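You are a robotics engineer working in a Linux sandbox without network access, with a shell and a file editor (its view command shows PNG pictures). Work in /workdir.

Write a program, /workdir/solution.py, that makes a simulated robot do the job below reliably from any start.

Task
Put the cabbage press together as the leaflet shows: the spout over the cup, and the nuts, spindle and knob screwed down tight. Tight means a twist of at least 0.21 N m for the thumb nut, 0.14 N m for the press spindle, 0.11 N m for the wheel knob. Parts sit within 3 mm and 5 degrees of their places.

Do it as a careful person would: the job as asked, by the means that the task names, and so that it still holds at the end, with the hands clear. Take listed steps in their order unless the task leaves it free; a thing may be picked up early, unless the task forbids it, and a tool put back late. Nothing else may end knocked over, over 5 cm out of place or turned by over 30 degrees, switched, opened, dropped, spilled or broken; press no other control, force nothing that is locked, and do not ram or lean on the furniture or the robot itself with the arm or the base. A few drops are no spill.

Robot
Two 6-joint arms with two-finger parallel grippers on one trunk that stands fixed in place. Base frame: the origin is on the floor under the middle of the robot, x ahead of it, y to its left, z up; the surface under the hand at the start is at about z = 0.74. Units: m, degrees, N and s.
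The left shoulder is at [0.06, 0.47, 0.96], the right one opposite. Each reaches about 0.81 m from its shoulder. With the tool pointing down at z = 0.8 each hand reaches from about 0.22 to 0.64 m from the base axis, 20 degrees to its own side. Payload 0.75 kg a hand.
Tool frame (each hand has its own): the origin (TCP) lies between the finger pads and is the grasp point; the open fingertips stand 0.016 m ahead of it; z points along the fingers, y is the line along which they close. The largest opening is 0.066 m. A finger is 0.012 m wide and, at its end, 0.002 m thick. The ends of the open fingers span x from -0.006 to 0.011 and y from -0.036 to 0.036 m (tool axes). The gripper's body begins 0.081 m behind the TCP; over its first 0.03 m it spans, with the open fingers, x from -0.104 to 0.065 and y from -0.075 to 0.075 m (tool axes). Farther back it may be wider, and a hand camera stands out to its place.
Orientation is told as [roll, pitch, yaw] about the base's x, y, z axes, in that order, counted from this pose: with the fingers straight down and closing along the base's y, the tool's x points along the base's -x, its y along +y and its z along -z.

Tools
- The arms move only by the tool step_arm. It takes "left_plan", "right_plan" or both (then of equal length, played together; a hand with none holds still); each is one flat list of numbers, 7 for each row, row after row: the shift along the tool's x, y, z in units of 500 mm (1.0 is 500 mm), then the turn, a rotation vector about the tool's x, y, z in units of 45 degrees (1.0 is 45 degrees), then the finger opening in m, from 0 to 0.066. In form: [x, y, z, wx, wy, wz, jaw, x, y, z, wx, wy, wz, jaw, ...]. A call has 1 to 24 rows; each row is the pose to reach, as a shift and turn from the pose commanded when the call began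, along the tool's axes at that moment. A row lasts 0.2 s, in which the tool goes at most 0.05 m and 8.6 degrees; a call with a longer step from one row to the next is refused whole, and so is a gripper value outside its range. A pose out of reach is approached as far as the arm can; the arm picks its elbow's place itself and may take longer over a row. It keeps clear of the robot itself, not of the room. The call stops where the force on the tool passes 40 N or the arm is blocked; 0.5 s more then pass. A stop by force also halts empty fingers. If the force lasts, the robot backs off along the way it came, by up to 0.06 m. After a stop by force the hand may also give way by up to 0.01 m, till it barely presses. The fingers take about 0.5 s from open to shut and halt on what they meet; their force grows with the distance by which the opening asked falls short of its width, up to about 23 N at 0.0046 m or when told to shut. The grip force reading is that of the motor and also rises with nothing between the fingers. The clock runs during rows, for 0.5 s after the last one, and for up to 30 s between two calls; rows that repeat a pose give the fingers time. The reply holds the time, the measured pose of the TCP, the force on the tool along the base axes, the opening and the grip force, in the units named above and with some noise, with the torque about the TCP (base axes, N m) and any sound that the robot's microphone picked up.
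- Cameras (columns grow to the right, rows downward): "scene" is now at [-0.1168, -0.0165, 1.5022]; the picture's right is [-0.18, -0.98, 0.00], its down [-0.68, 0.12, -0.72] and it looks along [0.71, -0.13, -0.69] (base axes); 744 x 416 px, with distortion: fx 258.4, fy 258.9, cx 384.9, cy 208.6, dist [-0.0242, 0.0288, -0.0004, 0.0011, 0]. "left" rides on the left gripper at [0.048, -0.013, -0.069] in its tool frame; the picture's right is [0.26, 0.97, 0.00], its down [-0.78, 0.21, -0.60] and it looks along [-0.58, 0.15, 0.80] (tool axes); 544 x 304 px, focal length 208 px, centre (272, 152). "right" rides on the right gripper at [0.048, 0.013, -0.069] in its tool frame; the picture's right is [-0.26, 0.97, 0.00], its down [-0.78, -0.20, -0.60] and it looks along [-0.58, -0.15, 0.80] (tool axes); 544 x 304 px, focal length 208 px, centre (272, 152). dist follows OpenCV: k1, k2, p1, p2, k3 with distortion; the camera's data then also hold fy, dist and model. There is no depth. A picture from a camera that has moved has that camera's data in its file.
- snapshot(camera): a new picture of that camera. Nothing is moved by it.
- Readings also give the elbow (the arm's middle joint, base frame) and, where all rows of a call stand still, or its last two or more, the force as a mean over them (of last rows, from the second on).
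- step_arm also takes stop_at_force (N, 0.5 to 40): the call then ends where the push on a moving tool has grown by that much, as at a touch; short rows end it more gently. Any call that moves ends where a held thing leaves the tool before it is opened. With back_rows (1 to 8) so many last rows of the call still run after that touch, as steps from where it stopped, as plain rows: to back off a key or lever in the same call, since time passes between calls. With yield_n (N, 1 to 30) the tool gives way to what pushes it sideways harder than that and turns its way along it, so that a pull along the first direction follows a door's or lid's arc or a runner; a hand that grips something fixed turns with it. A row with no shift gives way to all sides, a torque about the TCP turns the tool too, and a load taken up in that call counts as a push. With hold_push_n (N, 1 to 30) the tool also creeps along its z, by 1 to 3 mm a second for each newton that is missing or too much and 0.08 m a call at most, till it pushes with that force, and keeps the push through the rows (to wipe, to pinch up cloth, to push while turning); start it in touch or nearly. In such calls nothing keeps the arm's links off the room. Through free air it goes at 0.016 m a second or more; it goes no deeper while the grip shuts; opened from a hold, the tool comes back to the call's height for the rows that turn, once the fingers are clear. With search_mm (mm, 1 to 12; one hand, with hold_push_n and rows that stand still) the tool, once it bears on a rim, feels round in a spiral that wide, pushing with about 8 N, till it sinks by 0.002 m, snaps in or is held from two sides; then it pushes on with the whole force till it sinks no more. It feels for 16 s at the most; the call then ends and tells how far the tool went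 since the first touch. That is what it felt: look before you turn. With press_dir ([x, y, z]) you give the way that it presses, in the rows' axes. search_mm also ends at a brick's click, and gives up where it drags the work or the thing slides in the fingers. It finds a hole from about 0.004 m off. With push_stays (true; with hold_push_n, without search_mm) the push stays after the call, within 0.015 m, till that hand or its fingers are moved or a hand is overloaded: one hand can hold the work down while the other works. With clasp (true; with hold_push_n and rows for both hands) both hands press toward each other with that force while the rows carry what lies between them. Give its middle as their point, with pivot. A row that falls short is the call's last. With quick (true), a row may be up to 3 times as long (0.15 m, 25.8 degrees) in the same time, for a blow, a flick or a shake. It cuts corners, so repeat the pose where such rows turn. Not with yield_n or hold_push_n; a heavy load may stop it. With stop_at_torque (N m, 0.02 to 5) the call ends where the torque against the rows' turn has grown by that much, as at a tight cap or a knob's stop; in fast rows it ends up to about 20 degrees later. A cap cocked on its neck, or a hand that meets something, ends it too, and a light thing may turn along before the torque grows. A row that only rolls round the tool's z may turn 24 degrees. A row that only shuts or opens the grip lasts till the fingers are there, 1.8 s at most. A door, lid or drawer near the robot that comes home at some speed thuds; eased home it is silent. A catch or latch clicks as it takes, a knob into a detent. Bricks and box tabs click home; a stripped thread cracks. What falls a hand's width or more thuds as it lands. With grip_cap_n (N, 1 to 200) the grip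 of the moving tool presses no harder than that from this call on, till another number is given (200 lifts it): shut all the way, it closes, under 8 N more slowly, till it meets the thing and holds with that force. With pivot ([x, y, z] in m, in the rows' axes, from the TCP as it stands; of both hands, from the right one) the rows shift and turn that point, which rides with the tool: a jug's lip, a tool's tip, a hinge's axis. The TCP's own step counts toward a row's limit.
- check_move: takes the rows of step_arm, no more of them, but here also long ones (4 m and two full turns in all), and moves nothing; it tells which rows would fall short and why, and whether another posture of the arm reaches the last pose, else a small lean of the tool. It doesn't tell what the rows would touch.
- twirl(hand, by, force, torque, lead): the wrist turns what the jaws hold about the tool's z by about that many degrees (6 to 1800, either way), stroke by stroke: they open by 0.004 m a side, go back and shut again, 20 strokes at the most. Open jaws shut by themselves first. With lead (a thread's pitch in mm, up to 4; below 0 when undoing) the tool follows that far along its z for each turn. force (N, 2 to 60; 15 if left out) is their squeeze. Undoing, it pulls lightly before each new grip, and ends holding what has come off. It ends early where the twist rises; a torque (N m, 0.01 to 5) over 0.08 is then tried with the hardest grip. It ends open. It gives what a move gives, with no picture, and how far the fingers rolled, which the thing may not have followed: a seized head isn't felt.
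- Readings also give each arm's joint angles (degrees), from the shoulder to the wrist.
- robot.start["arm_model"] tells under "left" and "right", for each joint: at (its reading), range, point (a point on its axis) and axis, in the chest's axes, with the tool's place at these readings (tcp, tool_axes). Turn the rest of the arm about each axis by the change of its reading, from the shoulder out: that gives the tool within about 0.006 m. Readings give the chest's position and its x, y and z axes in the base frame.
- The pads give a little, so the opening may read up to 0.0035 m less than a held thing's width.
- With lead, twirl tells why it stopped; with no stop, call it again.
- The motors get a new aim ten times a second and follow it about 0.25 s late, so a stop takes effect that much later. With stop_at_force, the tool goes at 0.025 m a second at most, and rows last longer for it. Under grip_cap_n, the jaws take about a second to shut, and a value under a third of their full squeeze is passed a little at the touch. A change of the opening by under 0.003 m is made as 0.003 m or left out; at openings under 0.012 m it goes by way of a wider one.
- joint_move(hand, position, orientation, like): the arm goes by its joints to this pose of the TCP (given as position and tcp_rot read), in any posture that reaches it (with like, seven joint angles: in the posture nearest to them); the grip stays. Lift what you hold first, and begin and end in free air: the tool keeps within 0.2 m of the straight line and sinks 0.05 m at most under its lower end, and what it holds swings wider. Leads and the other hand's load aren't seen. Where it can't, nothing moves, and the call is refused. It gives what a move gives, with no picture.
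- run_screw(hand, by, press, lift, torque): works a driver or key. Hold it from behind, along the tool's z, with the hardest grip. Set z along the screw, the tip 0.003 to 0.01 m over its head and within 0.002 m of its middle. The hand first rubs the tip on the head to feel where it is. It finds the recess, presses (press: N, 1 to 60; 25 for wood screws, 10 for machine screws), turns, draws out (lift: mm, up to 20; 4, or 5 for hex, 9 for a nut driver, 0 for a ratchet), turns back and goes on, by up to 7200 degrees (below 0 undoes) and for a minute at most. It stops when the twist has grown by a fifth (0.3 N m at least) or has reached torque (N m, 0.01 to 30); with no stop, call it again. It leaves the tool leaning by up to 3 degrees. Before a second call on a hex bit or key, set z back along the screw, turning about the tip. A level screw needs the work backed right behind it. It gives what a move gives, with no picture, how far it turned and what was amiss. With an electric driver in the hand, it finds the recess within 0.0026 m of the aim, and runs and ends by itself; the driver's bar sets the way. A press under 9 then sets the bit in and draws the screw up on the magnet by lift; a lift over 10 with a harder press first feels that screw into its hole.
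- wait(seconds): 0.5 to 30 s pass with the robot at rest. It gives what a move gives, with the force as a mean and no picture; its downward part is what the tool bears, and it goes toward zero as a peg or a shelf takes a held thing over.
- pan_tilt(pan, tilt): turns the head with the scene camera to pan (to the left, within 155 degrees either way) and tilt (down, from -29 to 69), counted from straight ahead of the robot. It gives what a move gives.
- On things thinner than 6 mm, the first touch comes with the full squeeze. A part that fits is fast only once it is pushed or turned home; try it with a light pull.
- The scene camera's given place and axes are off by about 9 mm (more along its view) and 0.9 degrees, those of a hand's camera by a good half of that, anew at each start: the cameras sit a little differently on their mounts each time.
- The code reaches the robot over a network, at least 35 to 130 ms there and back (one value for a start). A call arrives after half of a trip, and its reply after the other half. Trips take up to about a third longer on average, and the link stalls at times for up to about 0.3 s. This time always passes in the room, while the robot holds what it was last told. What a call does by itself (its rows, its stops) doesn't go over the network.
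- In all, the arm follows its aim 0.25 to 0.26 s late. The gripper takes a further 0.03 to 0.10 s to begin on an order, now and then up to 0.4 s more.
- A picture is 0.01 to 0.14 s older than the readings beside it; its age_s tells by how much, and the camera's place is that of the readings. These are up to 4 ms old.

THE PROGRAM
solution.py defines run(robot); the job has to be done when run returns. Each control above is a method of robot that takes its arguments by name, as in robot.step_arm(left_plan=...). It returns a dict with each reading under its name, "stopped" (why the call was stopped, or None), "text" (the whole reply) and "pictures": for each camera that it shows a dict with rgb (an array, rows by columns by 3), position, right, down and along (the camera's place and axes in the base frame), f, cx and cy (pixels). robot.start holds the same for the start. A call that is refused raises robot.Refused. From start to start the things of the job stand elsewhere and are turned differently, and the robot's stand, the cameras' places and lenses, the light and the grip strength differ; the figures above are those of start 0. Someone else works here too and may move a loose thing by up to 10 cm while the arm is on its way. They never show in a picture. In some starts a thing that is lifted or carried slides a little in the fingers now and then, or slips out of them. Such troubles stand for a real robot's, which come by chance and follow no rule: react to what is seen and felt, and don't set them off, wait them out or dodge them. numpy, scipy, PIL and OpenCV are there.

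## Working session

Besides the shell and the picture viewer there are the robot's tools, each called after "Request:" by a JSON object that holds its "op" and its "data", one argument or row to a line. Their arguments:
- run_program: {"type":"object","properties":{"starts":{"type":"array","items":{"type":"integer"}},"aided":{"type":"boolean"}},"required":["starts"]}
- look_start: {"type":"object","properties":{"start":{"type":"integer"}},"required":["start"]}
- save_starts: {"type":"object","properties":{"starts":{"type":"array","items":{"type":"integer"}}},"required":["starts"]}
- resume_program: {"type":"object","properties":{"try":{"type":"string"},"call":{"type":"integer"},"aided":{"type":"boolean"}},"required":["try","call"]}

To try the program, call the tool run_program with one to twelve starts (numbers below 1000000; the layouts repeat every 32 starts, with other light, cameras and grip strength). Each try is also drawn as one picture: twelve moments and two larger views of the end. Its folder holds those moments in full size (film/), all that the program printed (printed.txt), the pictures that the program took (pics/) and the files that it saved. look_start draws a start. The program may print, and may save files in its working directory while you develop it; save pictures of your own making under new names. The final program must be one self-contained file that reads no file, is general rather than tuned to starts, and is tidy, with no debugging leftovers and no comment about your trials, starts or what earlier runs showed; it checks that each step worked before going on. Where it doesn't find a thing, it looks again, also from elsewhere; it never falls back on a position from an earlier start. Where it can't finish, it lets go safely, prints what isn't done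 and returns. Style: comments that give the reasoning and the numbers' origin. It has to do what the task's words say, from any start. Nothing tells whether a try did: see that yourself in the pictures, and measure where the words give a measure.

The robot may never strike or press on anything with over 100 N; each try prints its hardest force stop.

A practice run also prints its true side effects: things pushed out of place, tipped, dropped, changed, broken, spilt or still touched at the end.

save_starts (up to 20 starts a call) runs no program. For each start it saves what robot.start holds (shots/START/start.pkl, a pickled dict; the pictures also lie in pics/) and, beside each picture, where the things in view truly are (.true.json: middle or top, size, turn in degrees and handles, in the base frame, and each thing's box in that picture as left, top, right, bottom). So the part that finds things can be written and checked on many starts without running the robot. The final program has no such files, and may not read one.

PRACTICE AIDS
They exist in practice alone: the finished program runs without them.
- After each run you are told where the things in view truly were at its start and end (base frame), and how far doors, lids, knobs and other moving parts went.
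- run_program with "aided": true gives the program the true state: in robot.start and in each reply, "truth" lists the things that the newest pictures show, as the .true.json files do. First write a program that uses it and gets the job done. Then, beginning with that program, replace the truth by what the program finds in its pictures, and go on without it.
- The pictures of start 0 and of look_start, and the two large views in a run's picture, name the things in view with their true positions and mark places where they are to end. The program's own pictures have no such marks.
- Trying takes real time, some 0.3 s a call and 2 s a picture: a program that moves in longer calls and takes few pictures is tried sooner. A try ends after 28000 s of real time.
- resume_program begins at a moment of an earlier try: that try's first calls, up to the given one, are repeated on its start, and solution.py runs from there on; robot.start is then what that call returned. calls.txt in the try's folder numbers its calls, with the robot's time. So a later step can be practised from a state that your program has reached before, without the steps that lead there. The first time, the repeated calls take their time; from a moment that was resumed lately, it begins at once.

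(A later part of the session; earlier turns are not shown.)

```bash
cd /workdir; cat dev/show.py dev/rec.py; python3 dev/sum.py 059 217 | head -20; grep -n "pan" runs/059_start217/log.txt | head -90 | cut -c1-220
```

```text
"""show.py RUN N [N...] : draws the model (as the filter had it before the picture, or after fits with -f) over pictures"""
import sys,glob; sys.path[:0]=['/workdir/dev','/workdir/src']
from rec import *
from i_eyes import *
from mont import mont,up
def rundir(r): return sorted(glob.glob(f'/workdir/runs/{r}*'))[0]
def load(run,n):
    d=rundir(run); w,cam,shot,truth=pickle.load(open(f'{d}/w/{n}.pkl','rb')); w.cov=w.cov.astype(float); w.__dict__.setdefault('lost',set()); w.__dict__.setdefault('rivals',{n:[] for n in w.poses})
    shot['rgb']=cv2.imread(f'{d}/w/{n}.png')[...,::-1].copy(); return w,cam,shot,truth
def overlay(w,cam,shot,s=2,names=None,im=None):
    pic=Picture(shot); im=up(shot['rgb'],s) if im is None else im
    for n in names if names is not None else w.parts()+list(HANDS):
        e=Edges(pic,w.at(cam+' camera'),w.solids(n),w.scenery(cam+' camera',n),4)
        for u in e.at: cv2.circle(im,tuple(((u+0.5)*s-0.5).round().astype(int)),1,(255,0,255) if n not in HANDS else (0,255,255),-1)
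    return im
if __name__=='__main__':
    a=[x for x in sys.argv[1:] if not x.startswith('-')]; ims=[]; s=1.5 if len(a)>3 else 2
    for n in a[1:]:
        w,cam,shot,_=load(a[0],n)
        im=up(shot['rgb'],s) if '-r' in sys.argv or cam+' camera' not in w.poses else overlay(w,cam,shot,s)
        cv2.putText(im,f'{n} {cam}',(4,16),0,.55,(255,255,0),2); ims.append(im)
    mont(ims,min(2,len(ims)))
import sys; sys.path[:0]=['/workdir/dev','/workdir/src']
import pickle,copy,time,os,numpy as np
np.set_printoptions(precision=3,suppress=True,linewidth=200)
_f=None; S=dict(n=0,t=0.,stdout=not os.getcwd().startswith('/workdir/runs'),quiet=False,truth=None)
def note(*a):
    global _f
    if S['quiet']: return
    if S['stdout']: return print(*a)
    if _f is None: _f=open('log.txt','a')
    print(*a,file=_f,flush=True)
log=note
def note_call(arms,control,args):
    r=arms.reading; S['n']+=1; S['t']=r.get('time_s',0); hs=[h for h in('left','right') if h+'_plan' in args or args.get('hand')==h]
    o={k:(np.round(v,3).tolist() if isinstance(v,(list,float)) else v) for k,v in args.items() if not k.endswith('_plan') and k!='hand'}
    s=' '.join(f"{h[0].upper()} n={len(args.get(h+'_plan',[]))//7} p={(arms.world.at(h)[:3,3]*1000).round(1)} F={r[h+'_ft_force']} w={r[h+'_gripper_width']*1000:.1f}/{r[h+'_gripper_force']}" for h in hs)
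    if not S['stdout']:
        if control=='step_arm': S['pending']=(S['n'],hs,dict(arms.world.joints),{h:arms.world.held(h) for h in hs},bool(r['stopped']) or len(o)>0,{h:r[h+'_ft_force'] for h in hs})
    extra=[l for l in r['text'].split('\n') if l.strip() and not l.startswith(('time_s','left_','right_','chest','head','left joints','right joints','stops so far'))]
    note(f"      #{S['n']} t={S['t']} {control if control!='step_arm' else ''} {s} {o or ''} {'STOP '+r['stopped'] if r['stopped'] else ''} {' | '.join(extra)}")
def note_aim(arms):
    if not S['stdout']: pickle.dump((*S['pending'],dict(arms.aim)),open('lag.pkl','ab'))
def note_picture(world,camera,reply):
    S['n']+=1; S['truth']=reply.get('truth'); shot=reply['pictures'][camera]
    if not S['stdout']:
        import cv2
        w=copy.copy(world); w.cov=w.cov.astype(np.float32); os.makedirs('w',exist_ok=True)
        pickle.dump((w,camera,{k:v for k,v in shot.items() if k!='rgb'},S['truth']),open(f"w/{S['n']}.pkl",'wb'))
        cv2.imwrite(f"w/{S['n']}.png",shot['rgb'][...,::-1])
    note(f"      #{S['n']} picture {camera}")
def note_fit(fit,found):
    if found is None or not fit.count: return note(f"        fit {fit.name}: out of sight")
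    s=fit.step/([1e-3]*3+[np.pi/180]*3)
    note(f"        fit {fit.name}: {'ok ' if found else 'NO '} q={fit.quality:.2f} n={fit.count} sur={fit.surprise:.0f} step={s.round(1)}")
def checkpoint(job,label):
    note(f"==== {label} after call {S['n']} t={S['t']} cpu={time.process_time():.0f}")
    if not S['stdout']:
        r=job.arms.robot; job.arms.robot=job.robot=None; pickle.dump((job,S['n']),open(f"ck{S['n']}.pkl",'wb')); job.arms.robot=job.robot=r
def resume(robot,run,n):
    job,S['n']=pickle.load(open(f'/workdir/runs/{run}/ck{n}.pkl','rb')); job.arms.robot=job.robot=robot
    if not hasattr(job.arms,'roughness'): job.arms.bias={h:np.zeros(6) for h in('left','right')}; job.arms.roughness={h:np.ones(6) for h in('left','right')}
    w=job.world; w.__dict__.setdefault('rivals',{n:[] for n in w.poses})
    for k,v in type(job.search)(job.arms,job.eyes).__dict__.items(): job.search.__dict__.setdefault(k,v if k!='tumbled' else True)
    note('resumed',run,n,'time',robot.start.get('time_s')); return job
def truth_of(*words):
    for t in S['truth'] or []:
        if any(w in t['name'] for w in words): note('        TRUTH',t['name'],t['centre'],'yaw',t['yaw'],'tilt',t['tilt'],t['foot_top_z'],{k:v for k,v in t.items() if k not in('name','centre','yaw','tilt','foot_top_z','size','box')} or '')
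def note_survey(world,front):
    if S['stdout']: return
    pickle.dump(({n:world.at(n) for n in world.parts()},front),open('layout.pkl','wb')); note('SURVEYED t',S['t'],'front',round(front,3),'cpu',round(time.process_time()))
217/25 front -0.26 | S170 cup:l0.7 pan:l1.8 ~nutL:l0.7 >>0.38,0.02 bas:l-0.1 plu:r0.2 sleR:r0.0 sleL:r1.6 bea:r0.3 nutL:l0.2 [1175: the nut left is not where it was] nutL:l0.0 nutR:r0.1 spi:r1.8 whe:r0.3 [2105: lifting the wheel: stopped in row 4 (right hand):] whe:r0.3 kno:l0.0 >>0.49,-0.04  t 1280.1
4:      #3 t=2.7 pan_tilt  {'pan': 0, 'tilt': 50}  
86:LEADS [] {'nut right', 'sleeve left', 'wheel', 'plunger', 'basket', 'knob', 'pan', 'cup', 'nut left', 'board', 'sleeve right', 'beam', 'spindle'} []
87:LEADS [] {'nut right', 'sleeve left', 'wheel', 'plunger', 'basket', 'knob', 'pan', 'cup', 'nut left', 'board', 'sleeve right', 'beam', 'spindle'} []
88:LEADS [('board', 0.6, 0.54, -0.25), ('board', 0.51, 0.54, -0.25), ('basket', 0.57, 0.55, 0.16), ('basket', 0.24, 0.52, 0.16), ('pan', 0.58, 0.39, 0.18), ('pan', 0.38, 0.69, -0.06), ('beam', 0.33, 0.43, -0.3), ('beam',
101:LEADS [('basket', 0.57, 0.55, 0.16), ('basket', 0.24, 0.52, 0.16), ('pan', 0.58, 0.39, 0.18), ('pan', 0.38, 0.69, -0.06), ('beam', 0.33, 0.43, -0.3), ('beam', 0.25, 0.44, -0.32), ('plunger', 0.39, 0.31, -0.22), ('whe
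111:LEADS [('pan', 0.58, 0.39, 0.18), ('pan', 0.38, 0.69, -0.06), ('beam', 0.33, 0.43, -0.3), ('beam', 0.25, 0.44, -0.32), ('plunger', 0.39, 0.31, -0.22), ('wheel', 0.41, 0.31, -0.4), ('wheel', 0.12, 0.6, 0.43), ('cup', 
122:        prove pan: q=0.91 d=0.50 c=0.82 n=255 ev=121 [0.38  0.178 0.756] -158 lean 0 x 0.79  
125:LEADS [('pan', 0.38, 0.69, -0.06), ('beam', 0.33, 0.43, -0.3), ('beam', 0.25, 0.44, -0.32), ('plunger', 0.39, 0.31, -0.22), ('wheel', 0.41, 0.31, -0.4), ('wheel', 0.12, 0.6, 0.43), ('nut left', 0.23, 0.58, 0.21), ('n
138:LEADS [('beam', 0.33, 0.43, -0.3), ('beam', 0.25, 0.44, -0.32), ('plunger', 0.39, 0.31, -0.22), ('wheel', 0.41, 0.31, -0.4), ('wheel', 0.12, 0.6, 0.43), ('nut left', 0.23, 0.58, 0.21), ('nut right', 0.23, 0.58, 0.21)
153:LEADS [('plunger', 0.39, 0.31, -0.22), ('nut left', 0.23, 0.58, 0.21), ('nut right', 0.23, 0.58, 0.21), ('pan', 0.27, 0.64, -0.23)] {'nut right', 'plunger', 'pan', 'nut left'} ['board', 'spindle', 'sleeve right', 'cu
174:LEADS [('nut left', 0.23, 0.58, 0.21), ('nut right', 0.23, 0.58, 0.21), ('pan', 0.27, 0.64, -0.23)] {'nut right', 'pan', 'nut left'} ['cup', 'knob', 'plunger']
190:LEADS [('nut right', 0.23, 0.58, 0.21), ('pan', 0.27, 0.64, -0.23)] {'nut right', 'pan', 'nut left'} ['cup', 'plunger']
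205:LEADS [('pan', 0.27, 0.64, -0.23)] {'nut right', 'pan', 'nut left'} ['cup', 'plunger']
220:LEADS [('pan', 0.23, 0.4, -0.41), ('pan', 0.22, 0.39, -0.38)] {'nut right', 'pan', 'nut left'} ['cup', 'plunger']
235:LEADS [('pan', 0.22, 0.39, -0.38)] {'nut right', 'pan', 'nut left'} ['cup', 'plunger']
250:LEADS [] {'nut right', 'pan', 'nut left'} ['cup', 'plunger']
267:        prove pan: q=0.78 d=0.78 c=0.76 n=179 ev=54 [0.381 0.177 0.756] -156 lean 0 x 0.7  
269:LEADS [('nut right', 0.54, 0.28, -0.12)] {'nut right'} ['pan', 'nut left']
279:        fit pan: out of sight
287:LEADS [] set() ['pan', 'nut left', 'nut right']
297:        fit pan: ok  q=0.85 n=264 sur=1 step=[-0.1 -0.   0.1  0.  -0.1 -0.8]
298:   SURE pan 0.85 264
316:        fit pan: ok  q=0.91 n=195 sur=1 step=[ 0.4 -0.1  0.  -0.   0.2 -0. ]
335:        fit pan: ok  q=1.09 n=136 sur=2 step=[ 0.  -0.1 -0.6 -0.4 -0.2  0. ]
408:==== ['pan'] None after call 102 t=215.4 cpu=86
409:ACTION put pan ('left', np.float64(1.8), array([ 0.499, -0.039,  0.78 ]), 'tilt', 20) t 215.4
414:        fit pan: ok  q=0.88 n=229 sur=3 step=[ 0.6  0.5  0.6 -0.1 -0.1 -0.4]
419:        fit pan: ok  q=0.82 n=211 sur=3 step=[ 0.2  0.2  0.4 -0.4 -0.   0.1]
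430:        fit pan: NO  q=0.34 n=156 sur=0 step=[-0.  -0.  -0.1  0.1  0.   0. ]
434:        fit pan: ok  q=0.83 n=137 sur=18 step=[ 3.5  4.5 -2.3 -0.7  2.2  1.5]
441:        fit pan: ok  q=0.76 n=140 sur=3 step=[ 0.2  0.1 -0.6 -0.1  0.8  0. ]
442:   AT pan [ 4.   3.9 23.6] lean [1.3 0.1]
443:        TRUTH juice pan [0.488, -0.035, 0.819] yaw -80.0 tilt 1 [0.802, 0.835] 
456:        fit pan: ok  q=0.77 n=140 sur=1 step=[ 0.2 -0.   0.1 -0.1 -0.1 -0.1]
457:   AT pan [ 0.7 -1.4 20.9] lean [-0.2  0.7]
458:        TRUTH juice pan [0.485, -0.04, 0.816] yaw -80.0 tilt 2 [0.798, 0.834] 
465:   DOWN pan [ 0.6 -1.1  1.8] wanted 2.0
469:        fit pan: ok  q=0.77 n=135 sur=5 step=[ 0.5 -0.7  0.9 -1.3 -0.7 -0.1]
470:   AT pan [ 0.8 -1.6  2.5] lean [-1.   1.2]
471:        TRUTH juice pan [0.484, -0.04, 0.797] yaw -81.0 tilt 3 [0.777, 0.817] 
473:   DOWN pan [ 1.1 -3.2  1.4] wanted 0.0
477:        fit pan: ok  q=0.79 n=135 sur=4 step=[ 0.4  1.1  0.8  1.5 -0.4  0.2]
478:   AT pan [ 1.5 -2.2  2.1] lean [-1.4 -0.1]
479:        TRUTH juice pan [0.485, -0.041, 0.796] yaw -80.0 tilt 3 [0.777, 0.815] 
486:        fit pan: ok  q=0.77 n=246 sur=13 step=[-1.4  2.4 -2.  -0.2  1.5  2.2]
487:   SEATED? pan [ 0.2 -0.   0.2] 0.2 2.3
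488:        TRUTH juice pan [0.485, -0.042, 0.795] yaw -80.0 tilt 0 [0.78, 0.81] 
489:   SEATED? pan [ 0.2 -0.   0.2] 0.2 2.3
539:        fit pan: ok  q=1.05 n=122 sur=2 step=[-0.1 -0.   0.2 -0.1  0.3  0.1]
545:        fit pan: ok  q=0.87 n=176 sur=3 step=[-0.3  0.3 -0.3  0.4 -0.1  0.1]
572:        fit pan: ok  q=0.98 n=116 sur=1 step=[-0.  -0.   0.1 -0.2  0.2  0.1]
576:        fit pan: ok  q=0.93 n=209 sur=3 step=[ 0.4  0.  -0.1  0.2 -0.4  0.1]
605:        fit pan: ok  q=0.84 n=102 sur=3 step=[-0.   0.4 -0.6  0.   0.3  0. ]
615:        fit pan: ok  q=0.82 n=102 sur=2 step=[-0.1 -0.1 -0.4 -0.   0.3  0. ]
633:        fit pan: ok  q=0.78 n=97 sur=1 step=[ 0.1  0.1 -0.1 -0.1  0.2 -0.1]
643:        fit pan: ok  q=0.74 n=108 sur=2 step=[-0.2  0.  -0.5 -0.   0.2  0.2]
679:        fit pan: ok  q=1.04 n=20 sur=0 step=[-0.   0.3 -0.2 -0.  -0.   0. ]
690:        fit pan: ok  q=0.90 n=26 sur=0 step=[-0.   0.1 -0.  -0.   0.   0. ]
703:        fit pan: ok  q=0.95 n=20 sur=0 step=[ 0.1  0.  -0.  -0.   0.   0. ]
715:        fit pan: ok  q=0.98 n=27 sur=0 step=[ 0.   0.2 -0.1 -0.   0.   0. ]
726:        fit pan: ok  q=0.96 n=23 sur=0 step=[-0.   0.1 -0.  -0.   0.   0. ]
762:        fit pan: ok  q=1.00 n=45 sur=0 step=[-0.2 -0.1  0.   0.  -0.   0. ]
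769:        fit pan: out of sight
782:        fit pan: ok  q=1.08 n=41 sur=0 step=[-0. -0.  0. -0.  0.  0.]
789:        fit pan: out of sight
809:        fit pan: ok  q=0.99 n=42 sur=0 step=[-0.  -0.1 -0.   0.1  0.  -0. ]
816:        fit pan: out of sight
833:        fit pan: ok  q=0.97 n=96 sur=2 step=[ 0.2 -0.1 -0.2  0.1 -0.   0. ]
840:        fit pan: out of sight
853:        fit pan: ok  q=1.02 n=103 sur=0 step=[ 0.  -0.  -0.1  0.1 -0.  -0.1]
860:        fit pan: out of sight
900:        fit pan: out of sight
908:        fit pan: ok  q=0.84 n=29 sur=0 step=[ 0.  -0.2  0.   0.  -0.  -0. ]
925:        fit pan: out of sight
934:        fit pan: ok  q=0.87 n=30 sur=0 step=[-0.  -0.1 -0.  -0.  -0.  -0. ]
956:        fit pan: out of sight
964:        fit pan: ok  q=0.89 n=31 sur=0 step=[-0.  -0.1  0.   0.1 -0.  -0. ]
982:        fit pan: out of sight
990:        fit pan: out of sight
1004:        fit pan: out of sight
1012:        fit pan: ok  q=0.99 n=16 sur=0 step=[-0.  -0.1  0.   0.  -0.  -0. ]
1053:        fit pan: out of sight
1062:        fit pan: out of sight
1080:        fit pan: ok  q=0.78 n=24 sur=0 step=[ 0.1  0.  -0.   0.   0.   0. ]
1089:        fit pan: out of sight
1105:        fit pan: ok  q=0.95 n=26 sur=0 step=[ 0.   0.  -0.  -0.   0.  -0.1]
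1114:        fit pan: out of sight
1128:        fit pan: ok  q=0.95 n=30 sur=0 step=[ 0. -0.  0.  0.  0. -0.]
1137:        fit pan: out of sight
1151:        fit pan: ok  q=0.98 n=43 sur=0 step=[ 0.1 -0.1  0.1  0.   0.   0. ]
```

```bash
cd /workdir; cat src/c_pictures.py
```

```text
from a_geometry import *

# ----------------------------------------------------------------------------
# Pictures: finding the edges that a part's model foretells.
# ----------------------------------------------------------------------------

# Tint of each stuff as (red - green, yellow - blue) over brightness, with the table as grey.
TINT = dict(green=(-0.12, 0.05), red=(0.30, 0.15), brass=(0.09, 0.30), wood=(0.08, 0.14))
# Which of two grey stuffs is the brighter, where that does not depend on reflections.
SHADE = dict(black=-1, finger=-1, hole=-1, table=0, green=0, red=0, brass=0, wood=0)


def tint_of(rgb):
    r, g, b = np.moveaxis(rgb, -1, 0)
    return np.stack([r - g, (r + g) / 2 - b], -1) / (r + g + b + 0.1)[..., None]


class Picture:
    """One camera picture with its lens model."""

    def __init__(self, shot, balance=(1, 1, 1)):
        self.rgb = (shot['rgb'] * np.asarray(balance) / 255).astype(np.float32)
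        self.focal = np.array([shot['f'], shot.get('fy', shot['f'])])
        self.centre = np.array([shot['cx'], shot['cy']]) - 0.5      # pixel centres are whole numbers
        self.dist = np.array(shot.get('dist', np.zeros(5)), float)
        self.extent = np.array(self.rgb.shape[1::-1])
        u, _, v = np.linalg.svd(np.array([shot['right'], shot['down'], shot['along']]).T)
        self.told = pose(shot['position'], u @ v)
        self.maps = {}

    def pixels(self, points):
        """Where points, given in the camera's axes, show."""
        xy = np.clip(points[..., :2] / np.maximum(points[..., 2:], 1e-3), -3, 3)
        if self.dist.any():
            k1, k2, p1, p2, k3 = self.dist
            x, y = xy[..., :1], xy[..., 1:]
            rr = x * x + y * y
            xy = xy * (1 + rr * (k1 + rr * (k2 + rr * k3))) + np.concatenate(
                [2 * p1 * x * y + p2 * (rr + 2 * x * x), p1 * (rr + 2 * y * y) + 2 * p2 * x * y], -1)
        return xy * self.focal + self.centre

    def rays(self, pixels):
        """Unit rays through pixels, in the camera's axes."""
        xy = (pixels - self.centre) / self.focal
        for _ in range(6 if self.dist.any() else 0):
            xy = xy + 0.8 * (pixels - self.pixels(np.c_[xy, np.ones(len(xy))])) / self.focal
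        return unit(np.c_[xy, np.ones(len(xy))])

    def inside(self, pixels, border=3):
        return np.all((pixels > border) & (pixels < self.extent - 1 - border), -1)

    def sample(self, pixels, image=None):
        image = self.rgb if image is None else image
        return np.stack([map_coordinates(image[..., k], [pixels[..., 1], pixels[..., 0]], order=1, mode='nearest')
                         for k in range(image.shape[2])], -1)

    def slopes(self, blur):
        """Gradients along x and y of the two tints and of log brightness, at one scale."""
        if blur not in self.maps:
            soft = cv2.GaussianBlur(self.rgb, (0, 0), 0.7)
            layers = cv2.GaussianBlur(np.dstack([tint_of(soft), np.log(soft.mean(2) + 0.06)]), (0, 0), blur)
            gain = 2.5 * np.hypot(blur, 1.0)                       # a step of 1 then peaks at about 1
            self.maps[blur] = np.concatenate([np.gradient(layers, axis=a) for a in (1, 0)], -1) * gain
        return self.maps[blur]

    def likeness(self, stuff):
        """For each pixel, from 0 to 1: how well its colour suits a stuff, against the table round it."""
        if 'table' not in self.maps:
            small = cv2.resize(np.clip(self.rgb * 255, 0, 255).astype(np.uint8), None, fx=0.25, fy=0.25, interpolation=cv2.INTER_AREA)
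            around = cv2.resize(cv2.medianBlur(small, 25), tuple(self.extent)).astype(np.float32) / 255
            own = tint_of(around)
            tint = tint_of(cv2.GaussianBlur(self.rgb, (0, 0), 0.6)) - own * (np.linalg.norm(own, axis=2, keepdims=True) < 0.035)
            light, strength = self.rgb.mean(2) / (around.mean(2) + 0.02), np.linalg.norm(tint, axis=2)
            grey, dark = np.exp(-(strength / 0.05) ** 2), np.clip((0.65 - light) / 0.25, 0, 1)
            self.maps.update(table=grey * (1 - dark), white=grey * (1 - dark), paper=grey * (1 - dark), black=grey ** 0.3 * dark,
                             steel=0.3 + 0.7 * grey, hole=0.5 + 0.5 * dark, finger=0.5 + 0.5 * dark)
            for name, hue in TINT.items():
                aside = np.arccos(np.clip(tint @ unit(np.array(hue)) / (strength + 1e-6), -1, 1))
                self.maps[name] = np.tanh(strength / (0.3 * size(hue))) * np.exp(-(aside / (35 * DEG)) ** 2)
        return self.maps[stuff]


def first_hits(solids, eye, rays):
    """For each ray the distance to the nearest of the (solid, pose) pairs, its index and face."""
    depth, which, face = np.full(len(rays), np.inf), np.full(len(rays), -1), np.zeros(len(rays), int)
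    for k, (solid, T) in enumerate(solids):
        d, f = solid.cast(carry(inverse(T), eye), rays @ T[:3, :3])
        nearer = d < depth
        depth[nearer], which[nearer], face[nearer] = d[nearer], k, f[nearer]
    return depth, which, face


class Edges:
    """The visible edge points of some solids, and what should lie on their two sides."""

    def __init__(self, picture, camera, own, others=(), spacing=5.0):
        self.picture, eye, to_camera = picture, camera[:3, 3], inverse(camera)
        points, tangents, lines, owners = [np.zeros((0, 3))], [np.zeros((0, 3))], [], []
        for k, (solid, T) in enumerate(own):
            step = spacing * max(size(T[:3, 3] - eye), 0.06) / picture.focal[0]
            for p, t in solid.outline(carry(inverse(T), eye), step):
                lines += [len(points)] * len(p)
                owners += [k] * len(p)
                points.append(carry(T, p))
                tangents.append(t @ T[:3, :3].T)
        points, tangents = np.vstack(points), np.vstack(tangents)
        local = carry(to_camera, points)
        at = picture.pixels(local)
        along = picture.pixels(carry(to_camera, points + 1e-4 * tangents)) - at
        # Lines seen nearly end-on are thinned out, so that the points lie evenly in the picture.
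        gone = np.cumsum(np.minimum(np.linalg.norm(np.diff(at, axis=0, prepend=at[:1]), axis=1), spacing)) // (0.8 * spacing)
        keep = (local[:, 2] > 0.015) & picture.inside(at) & (np.diff(gone, prepend=-1) > 0)
        points, at, normal = points[keep], at[keep], unit(along[keep])[:, ::-1] * [1, -1]
        lines, owners = np.array(lines, int)[keep], np.array(owners, int)[keep]

        # An edge shows if nothing hides it and the rays just beside it meet different faces.
        solids, reach = [*own, *others], np.linalg.norm(points - eye, axis=1)
        rays = picture.rays(np.vstack([at, at - normal, at + normal, at - 3 * normal, at + 3 * normal]))
        depth, which, face = (a.reshape(5, -1) for a in first_hits(solids, eye, rays @ camera[:3, :3].T))
        flank = np.array([k < len(own) and isinstance(s, Round) for k, (s, _) in enumerate(solids)] + [False])
        grazing = (which[1] != which[2]) & flank[which[0]] & (which[0] == owners) & (face[0] == 1)
        seen = depth[0] > reach - np.where(grazing, 4 * MM, 1.5 * MM)
        seen &= (which[1] != which[2]) | (face[1] != face[2])
        seen &= (which[1] == owners) | (which[2] == owners)
        seen &= np.all((which < len(own)) | (depth > reach - 3 * MM), 0)
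        stuffs = np.array([s.stuff for s, _ in solids] + ['table'], object)[which[1:3]]
        bored = np.array([0 < getattr(s, 'bore', 0) < 7 * MM for s, _ in solids] + [False])
        stuffs[bored[which[1:3]] & (face[1:3] == 2)] = 'hole'
        self.points, self.at, self.normal = points[seen], at[seen], normal[seen]
        self.lines, self.owners = lines[seen], owners[seen]
        self.stuffs = stuffs[:, seen]
        sides = list(zip(*self.stuffs))
        self.tint = np.array([np.subtract(TINT.get(b, (0, 0)), TINT.get(a, (0, 0))) * ('hole' not in (a, b))
                              for a, b in sides]).reshape(-1, 2)
        self.shade = np.array([SHADE[b] - SHADE[a] if a in SHADE and b in SHADE else 0 for a, b in sides])
        self.tinted = np.linalg.norm(self.tint, axis=1) > 0.05
        # Bare steel mirrors what is round it, so its upright faces often show no edge.
        mirror = (stuffs == 'steel') & (face[1:3] > 0)
        self.clear = np.where(mirror.any(0), 0.5, 1.0)[seen]

    def __len__(self):
        return len(self.points)

    def agreement(self, tint, shade):
        """From 0 to 1: how well steps in tint and log brightness suit each edge. Last axis: the edges."""
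        by_tint = np.tanh(np.maximum((tint * unit(self.tint)).sum(-1), 0) / 0.06)
        by_shade = np.tanh(np.where(self.shade == 0, np.abs(shade), np.maximum(shade * self.shade, 0)) / 0.25)
        return np.where(self.tinted, by_tint, np.maximum(by_shade, 0.7 * np.tanh(
            np.linalg.norm(tint, axis=-1) / 0.1) * (self.shade == 0)))

    def support(self, pixels, blur):
        """Mean agreement of the edges for many trial places at once (trials x edges x 2)."""
        u = np.clip(np.rint(pixels).astype(int), 0, self.picture.extent - 1)
        g = self.picture.slopes(blur)[u[..., 1], u[..., 0]]
        across = g[..., :3] * self.normal[:, :1] + g[..., 3:] * self.normal[:, 1:]
        along = g[..., :3] * self.normal[:, 1:] - g[..., 3:] * self.normal[:, :1]
        across = np.sign(across) * np.maximum(np.abs(across) - np.abs(along), 0)
        weight = np.where(self.tinted, 1.0, 0.6)
        return self.agreement(across[..., :2], across[..., 2]) @ weight / weight.sum()

    def colours(self, pixels):
        """How well the colours beside the edges suit the stuffs, each stuff counting alike, for many trial places."""
        beside = np.clip(np.rint(pixels[..., None, :, :] + np.multiply.outer((-1.5, 1.5), self.normal)).astype(int), 0, self.picture.extent - 1)
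        spots = {stuff: beside[..., self.stuffs == stuff, :] for stuff in set(self.stuffs.flat) if (self.stuffs == stuff).mean() > 0.08}
        return np.prod([self.picture.likeness(stuff)[u[..., 1], u[..., 0]].mean(-1) for stuff, u in spots.items()], 0)

    def measure(self, spread):
        """For each edge point, where the picture's edge lies along the normal (px) and how surely."""
        n = int(np.ceil(2.5 * spread + 2.5)) * 2
        offsets = np.arange(-n, n + 1) / 2
        line = self.at + offsets[:, None, None] * self.normal
        aside = self.normal[:, ::-1] * [1, -1]
        colour = sum(self.picture.sample(line + k * aside) for k in (-1, 0, 1)) / 3
        steep = np.linalg.norm(colour[4:-2] - colour[2:-4], axis=-1)
        before, after = colour[:-6], colour[6:]
        sure = self.agreement(tint_of(after) - tint_of(before),
                              np.log((after.mean(-1) + 0.06) / (before.mean(-1) + 0.06)))
        sure = (sure * np.tanh(steep / 0.04))[1:-1] * (steep[1:-1] >= steep[:-2]) * (steep[1:-1] > steep[2:])
        bend = np.minimum(steep[:-2] - 2 * steep[1:-1] + steep[2:], -1e-6)
        place = offsets[4:-4, None] + np.clip((steep[:-2] - steep[2:]) / bend / 4, -0.5, 0.5)
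        best = (sure * np.exp(-0.5 * (place / spread) ** 2)).argmax(0), np.arange(len(self))
        return place[best], sure[best]

    def motion(self, camera, origin):
        """How the pixels move (edges x 2 x 6) as the solids are nudged about origin."""
        to_camera = inverse(camera)
        flow = np.stack([self.picture.pixels(carry(to_camera, self.points + 1e-5 * e)) - self.at
                         for e in np.eye(3)], -1) / 1e-5
        return np.concatenate([flow, np.cross((self.points - origin)[:, None], flow)], -1)


def sweep(edges, motion, covariance, random):
    """The likeliest nudge of the solids, by ever narrower clouds of trials drawn from covariance."""
    values, vectors = np.linalg.eigh(covariance)
    root = vectors * np.sqrt(np.maximum(values, 0))
    flow = motion @ root
    mean, cloud = np.zeros(6), np.eye(6) * 1.3
    for count in (2500, 800, 600, 400, 400):
        width = np.sqrt(((flow @ cloud) ** 2).sum((1, 2)).mean())
        blur = 4 if width > 14 else 2 if width > 4 else 1
        trials = mean + np.r_[np.zeros((1, 6)), random.normal(size=(count, 6))] @ cloud.T
        score = edges.support(edges.at + np.einsum('eij,tj->tei', flow, trials), blur)
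        elite = trials[np.argsort(0.004 * (trials ** 2).sum(1) - score)[:max(count // 80, 10)]]
        mean = elite[0]
        cloud = np.linalg.cholesky(0.5 * np.cov(elite.T) + 0.08 * cloud @ cloud.T)
    return root @ mean
```

```bash
cd /workdir; sed -n '258,268p;292,298p;408,490p' runs/059_start217/log.txt | grep -E "picture|pan|base" | cut -c1-170; grep -n "spun" -A22 src/m_search.py | sed -n 1,80p
```

```text
        prove pan: q=0.78 d=0.78 c=0.76 n=179 ev=54 [0.381 0.177 0.756] -156 lean 0 x 0.7  
        fit pan: ok  q=0.85 n=264 sur=1 step=[-0.1 -0.   0.1  0.  -0.1 -0.8]
   SURE pan 0.85 264
==== ['pan'] None after call 102 t=215.4 cpu=86
ACTION put pan ('left', np.float64(1.8), array([ 0.499, -0.039,  0.78 ]), 'tilt', 20) t 215.4
      #105 picture left
        fit pan: ok  q=0.88 n=229 sur=3 step=[ 0.6  0.5  0.6 -0.1 -0.1 -0.4]
      #107 picture left
        fit pan: ok  q=0.82 n=211 sur=3 step=[ 0.2  0.2  0.4 -0.4 -0.   0.1]
      #112 picture left
        fit pan: NO  q=0.34 n=156 sur=0 step=[-0.  -0.  -0.1  0.1  0.   0. ]
      #115 picture left
        fit pan: ok  q=0.83 n=137 sur=18 step=[ 3.5  4.5 -2.3 -0.7  2.2  1.5]
      #117 picture left
        fit base: ok  q=0.76 n=55 sur=1 step=[-0.   0.1 -0.6  0.1 -0.2  0.2]
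        fit pan: ok  q=0.76 n=140 sur=3 step=[ 0.2  0.1 -0.6 -0.1  0.8  0. ]
   AT pan [ 4.   3.9 23.6] lean [1.3 0.1]
        TRUTH juice pan [0.488, -0.035, 0.819] yaw -80.0 tilt 1 [0.802, 0.835] 
      #122 picture left
        fit base: ok  q=0.75 n=49 sur=1 step=[-0.2  0.1 -0.2  0.  -0.1  0.1]
        fit pan: ok  q=0.77 n=140 sur=1 step=[ 0.2 -0.   0.1 -0.1 -0.1 -0.1]
   AT pan [ 0.7 -1.4 20.9] lean [-0.2  0.7]
        TRUTH juice pan [0.485, -0.04, 0.816] yaw -80.0 tilt 2 [0.798, 0.834] 
   DOWN pan [ 0.6 -1.1  1.8] wanted 2.0
      #126 picture left
        fit base: ok  q=0.63 n=64 sur=1 step=[ 0.3 -0.2  0.   0.  -0.1  0.1]
        fit pan: ok  q=0.77 n=135 sur=5 step=[ 0.5 -0.7  0.9 -1.3 -0.7 -0.1]
   AT pan [ 0.8 -1.6  2.5] lean [-1.   1.2]
        TRUTH juice pan [0.484, -0.04, 0.797] yaw -81.0 tilt 3 [0.777, 0.817] 
   DOWN pan [ 1.1 -3.2  1.4] wanted 0.0
      #128 picture left
        fit base: ok  q=0.62 n=64 sur=0 step=[-0.1  0.   0.   0.  -0.1  0. ]
        fit pan: ok  q=0.79 n=135 sur=4 step=[ 0.4  1.1  0.8  1.5 -0.4  0.2]
   AT pan [ 1.5 -2.2  2.1] lean [-1.4 -0.1]
        TRUTH juice pan [0.485, -0.041, 0.796] yaw -80.0 tilt 3 [0.777, 0.815] 
      #132 picture left
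        fit base: ok  q=0.76 n=57 sur=0 step=[-0.1  0.1 -0.1  0.1 -0.1 -0. ]
        fit pan: ok  q=0.77 n=246 sur=13 step=[-1.4  2.4 -2.  -0.2  1.5  2.2]
   SEATED? pan [ 0.2 -0.   0.2] 0.2 2.3
        TRUTH juice pan [0.485, -0.042, 0.795] yaw -80.0 tilt 0 [0.78, 0.81] 
   SEATED? pan [ 0.2 -0.   0.2] 0.2 2.3
161:    def spun(self, camera, picture, name, T):
162-        """A round part's pose with the yaw at which its spout or spokes show best."""
163-        def support(T):
164-            solids, first = self.world.solids(name, T), DETAIL[name]
165-            edges = Edges(picture, self.world.at(camera + ' camera'), solids[first:], solids[:first], 2)
166-            return edges.support(edges.at, 1) * len(edges) / (len(edges) + 8) if len(edges) else 0
167-        return max((T @ pose(axes=about(2, yaw * DEG)) for yaw in np.arange(0, 360 if name == 'pan' else 120, 2)), key=support)
168-
169-    def prove(self, camera, picture, name, poses):
170-        """Fit a part from each of these poses; if the best fit is good, the part is taken to be there."""
171-        world, trials = self.world, []
172-
173-        def fit_from(T, askew):
174-            swing, yaw = passed_on(pose(spot_of(name, T)), T), 8 if lean_of(T) > 20 * DEG else 4
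175-            slack = doubt(np.array([4, 4, 3]), 7) if askew else doubt(np.array([4, 4, 0.3]), np.array([0.2, 0.2, yaw]))
176-            world.add(name, T, swing @ slack @ swing.T)
177-            return Fit(world, camera + ' camera', picture, name).run()
178-
179-        for T, askew in [way for T in poses for way in self.bedded(camera, name, T)]:
180-            fit = fit_from(T, askew)
181-            if fit.count and name in ('pan', 'wheel'):
182:                fit = fit_from(self.spun(camera, picture, name, fit.result()), askew)
183-            fit.count >= 28 and fit.worth() > 0.4 and note(f'        prove {name}: q={fit.quality:.2f} d={fit.worth():.2f} c={fit.colours():.2f} n={fit.count} ev={fit.evidence():.0f}', middle_of(name, fit.result()), round(yaw_of(fit.result()) / DEG), 'lean', round(lean_of(fit.result()) / DEG), 'x', round(float(fit.crosswise()), 2), 'askew' * bool(askew), 'CLASH' * (not self.vacant(name, fit.result())))  #dev
184-            if fit.count >= 28 and fit.worth() > (self.bar if camera in HANDS else FAIR_FIT) and fit.colours() > 0.12:
185-                trials += [(fit, askew)] * self.vacant(name, fit.result())
186-        if not trials:
187-            return False
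188-        fit, askew = max(trials, key=lambda trial: trial[0].evidence() - 30 * (trial[0].quality - trial[0].worth()))
189-        fit_from(fit.expected, askew)
190-        fit.absorb()
191-        world.lost.discard(name)
192-        if camera in HANDS:
193-            self.unsure[name] = [self.sight(camera, name, world.at(name))]
194-            if self.may_perch(name):
195-                world.suspect(name)
196-                self.eyes.weigh(camera, picture, name)
197-        return True
198-
199-    def leads(self, camera, picture, name):
200-        """The best leads to a part in one picture."""
201-        eye, (low, high), best = inverse(self.world.at(camera + ' camera')), self.area, []
202-        if name in self.last:            # it may have rolled or been pushed out of the kit's area
203-            low, high = np.minimum(low, (low[0], self.last[name][1, 3] - 0.1)), np.maximum(high, self.last[name][:2, 3] + 0.1)
204-        spots = [spot for spot in squares(low, high) if picture.inside(picture.pixels(carry(eye, spot + TABLE * EZ)), -15)]
```

```bash
cd /workdir/dev; export OMP_NUM_THREADS=1 OPENBLAS_NUM_THREADS=1; python3 show.py 059_start217 105 107 115 117 128 132
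```

```text
(no output)
```

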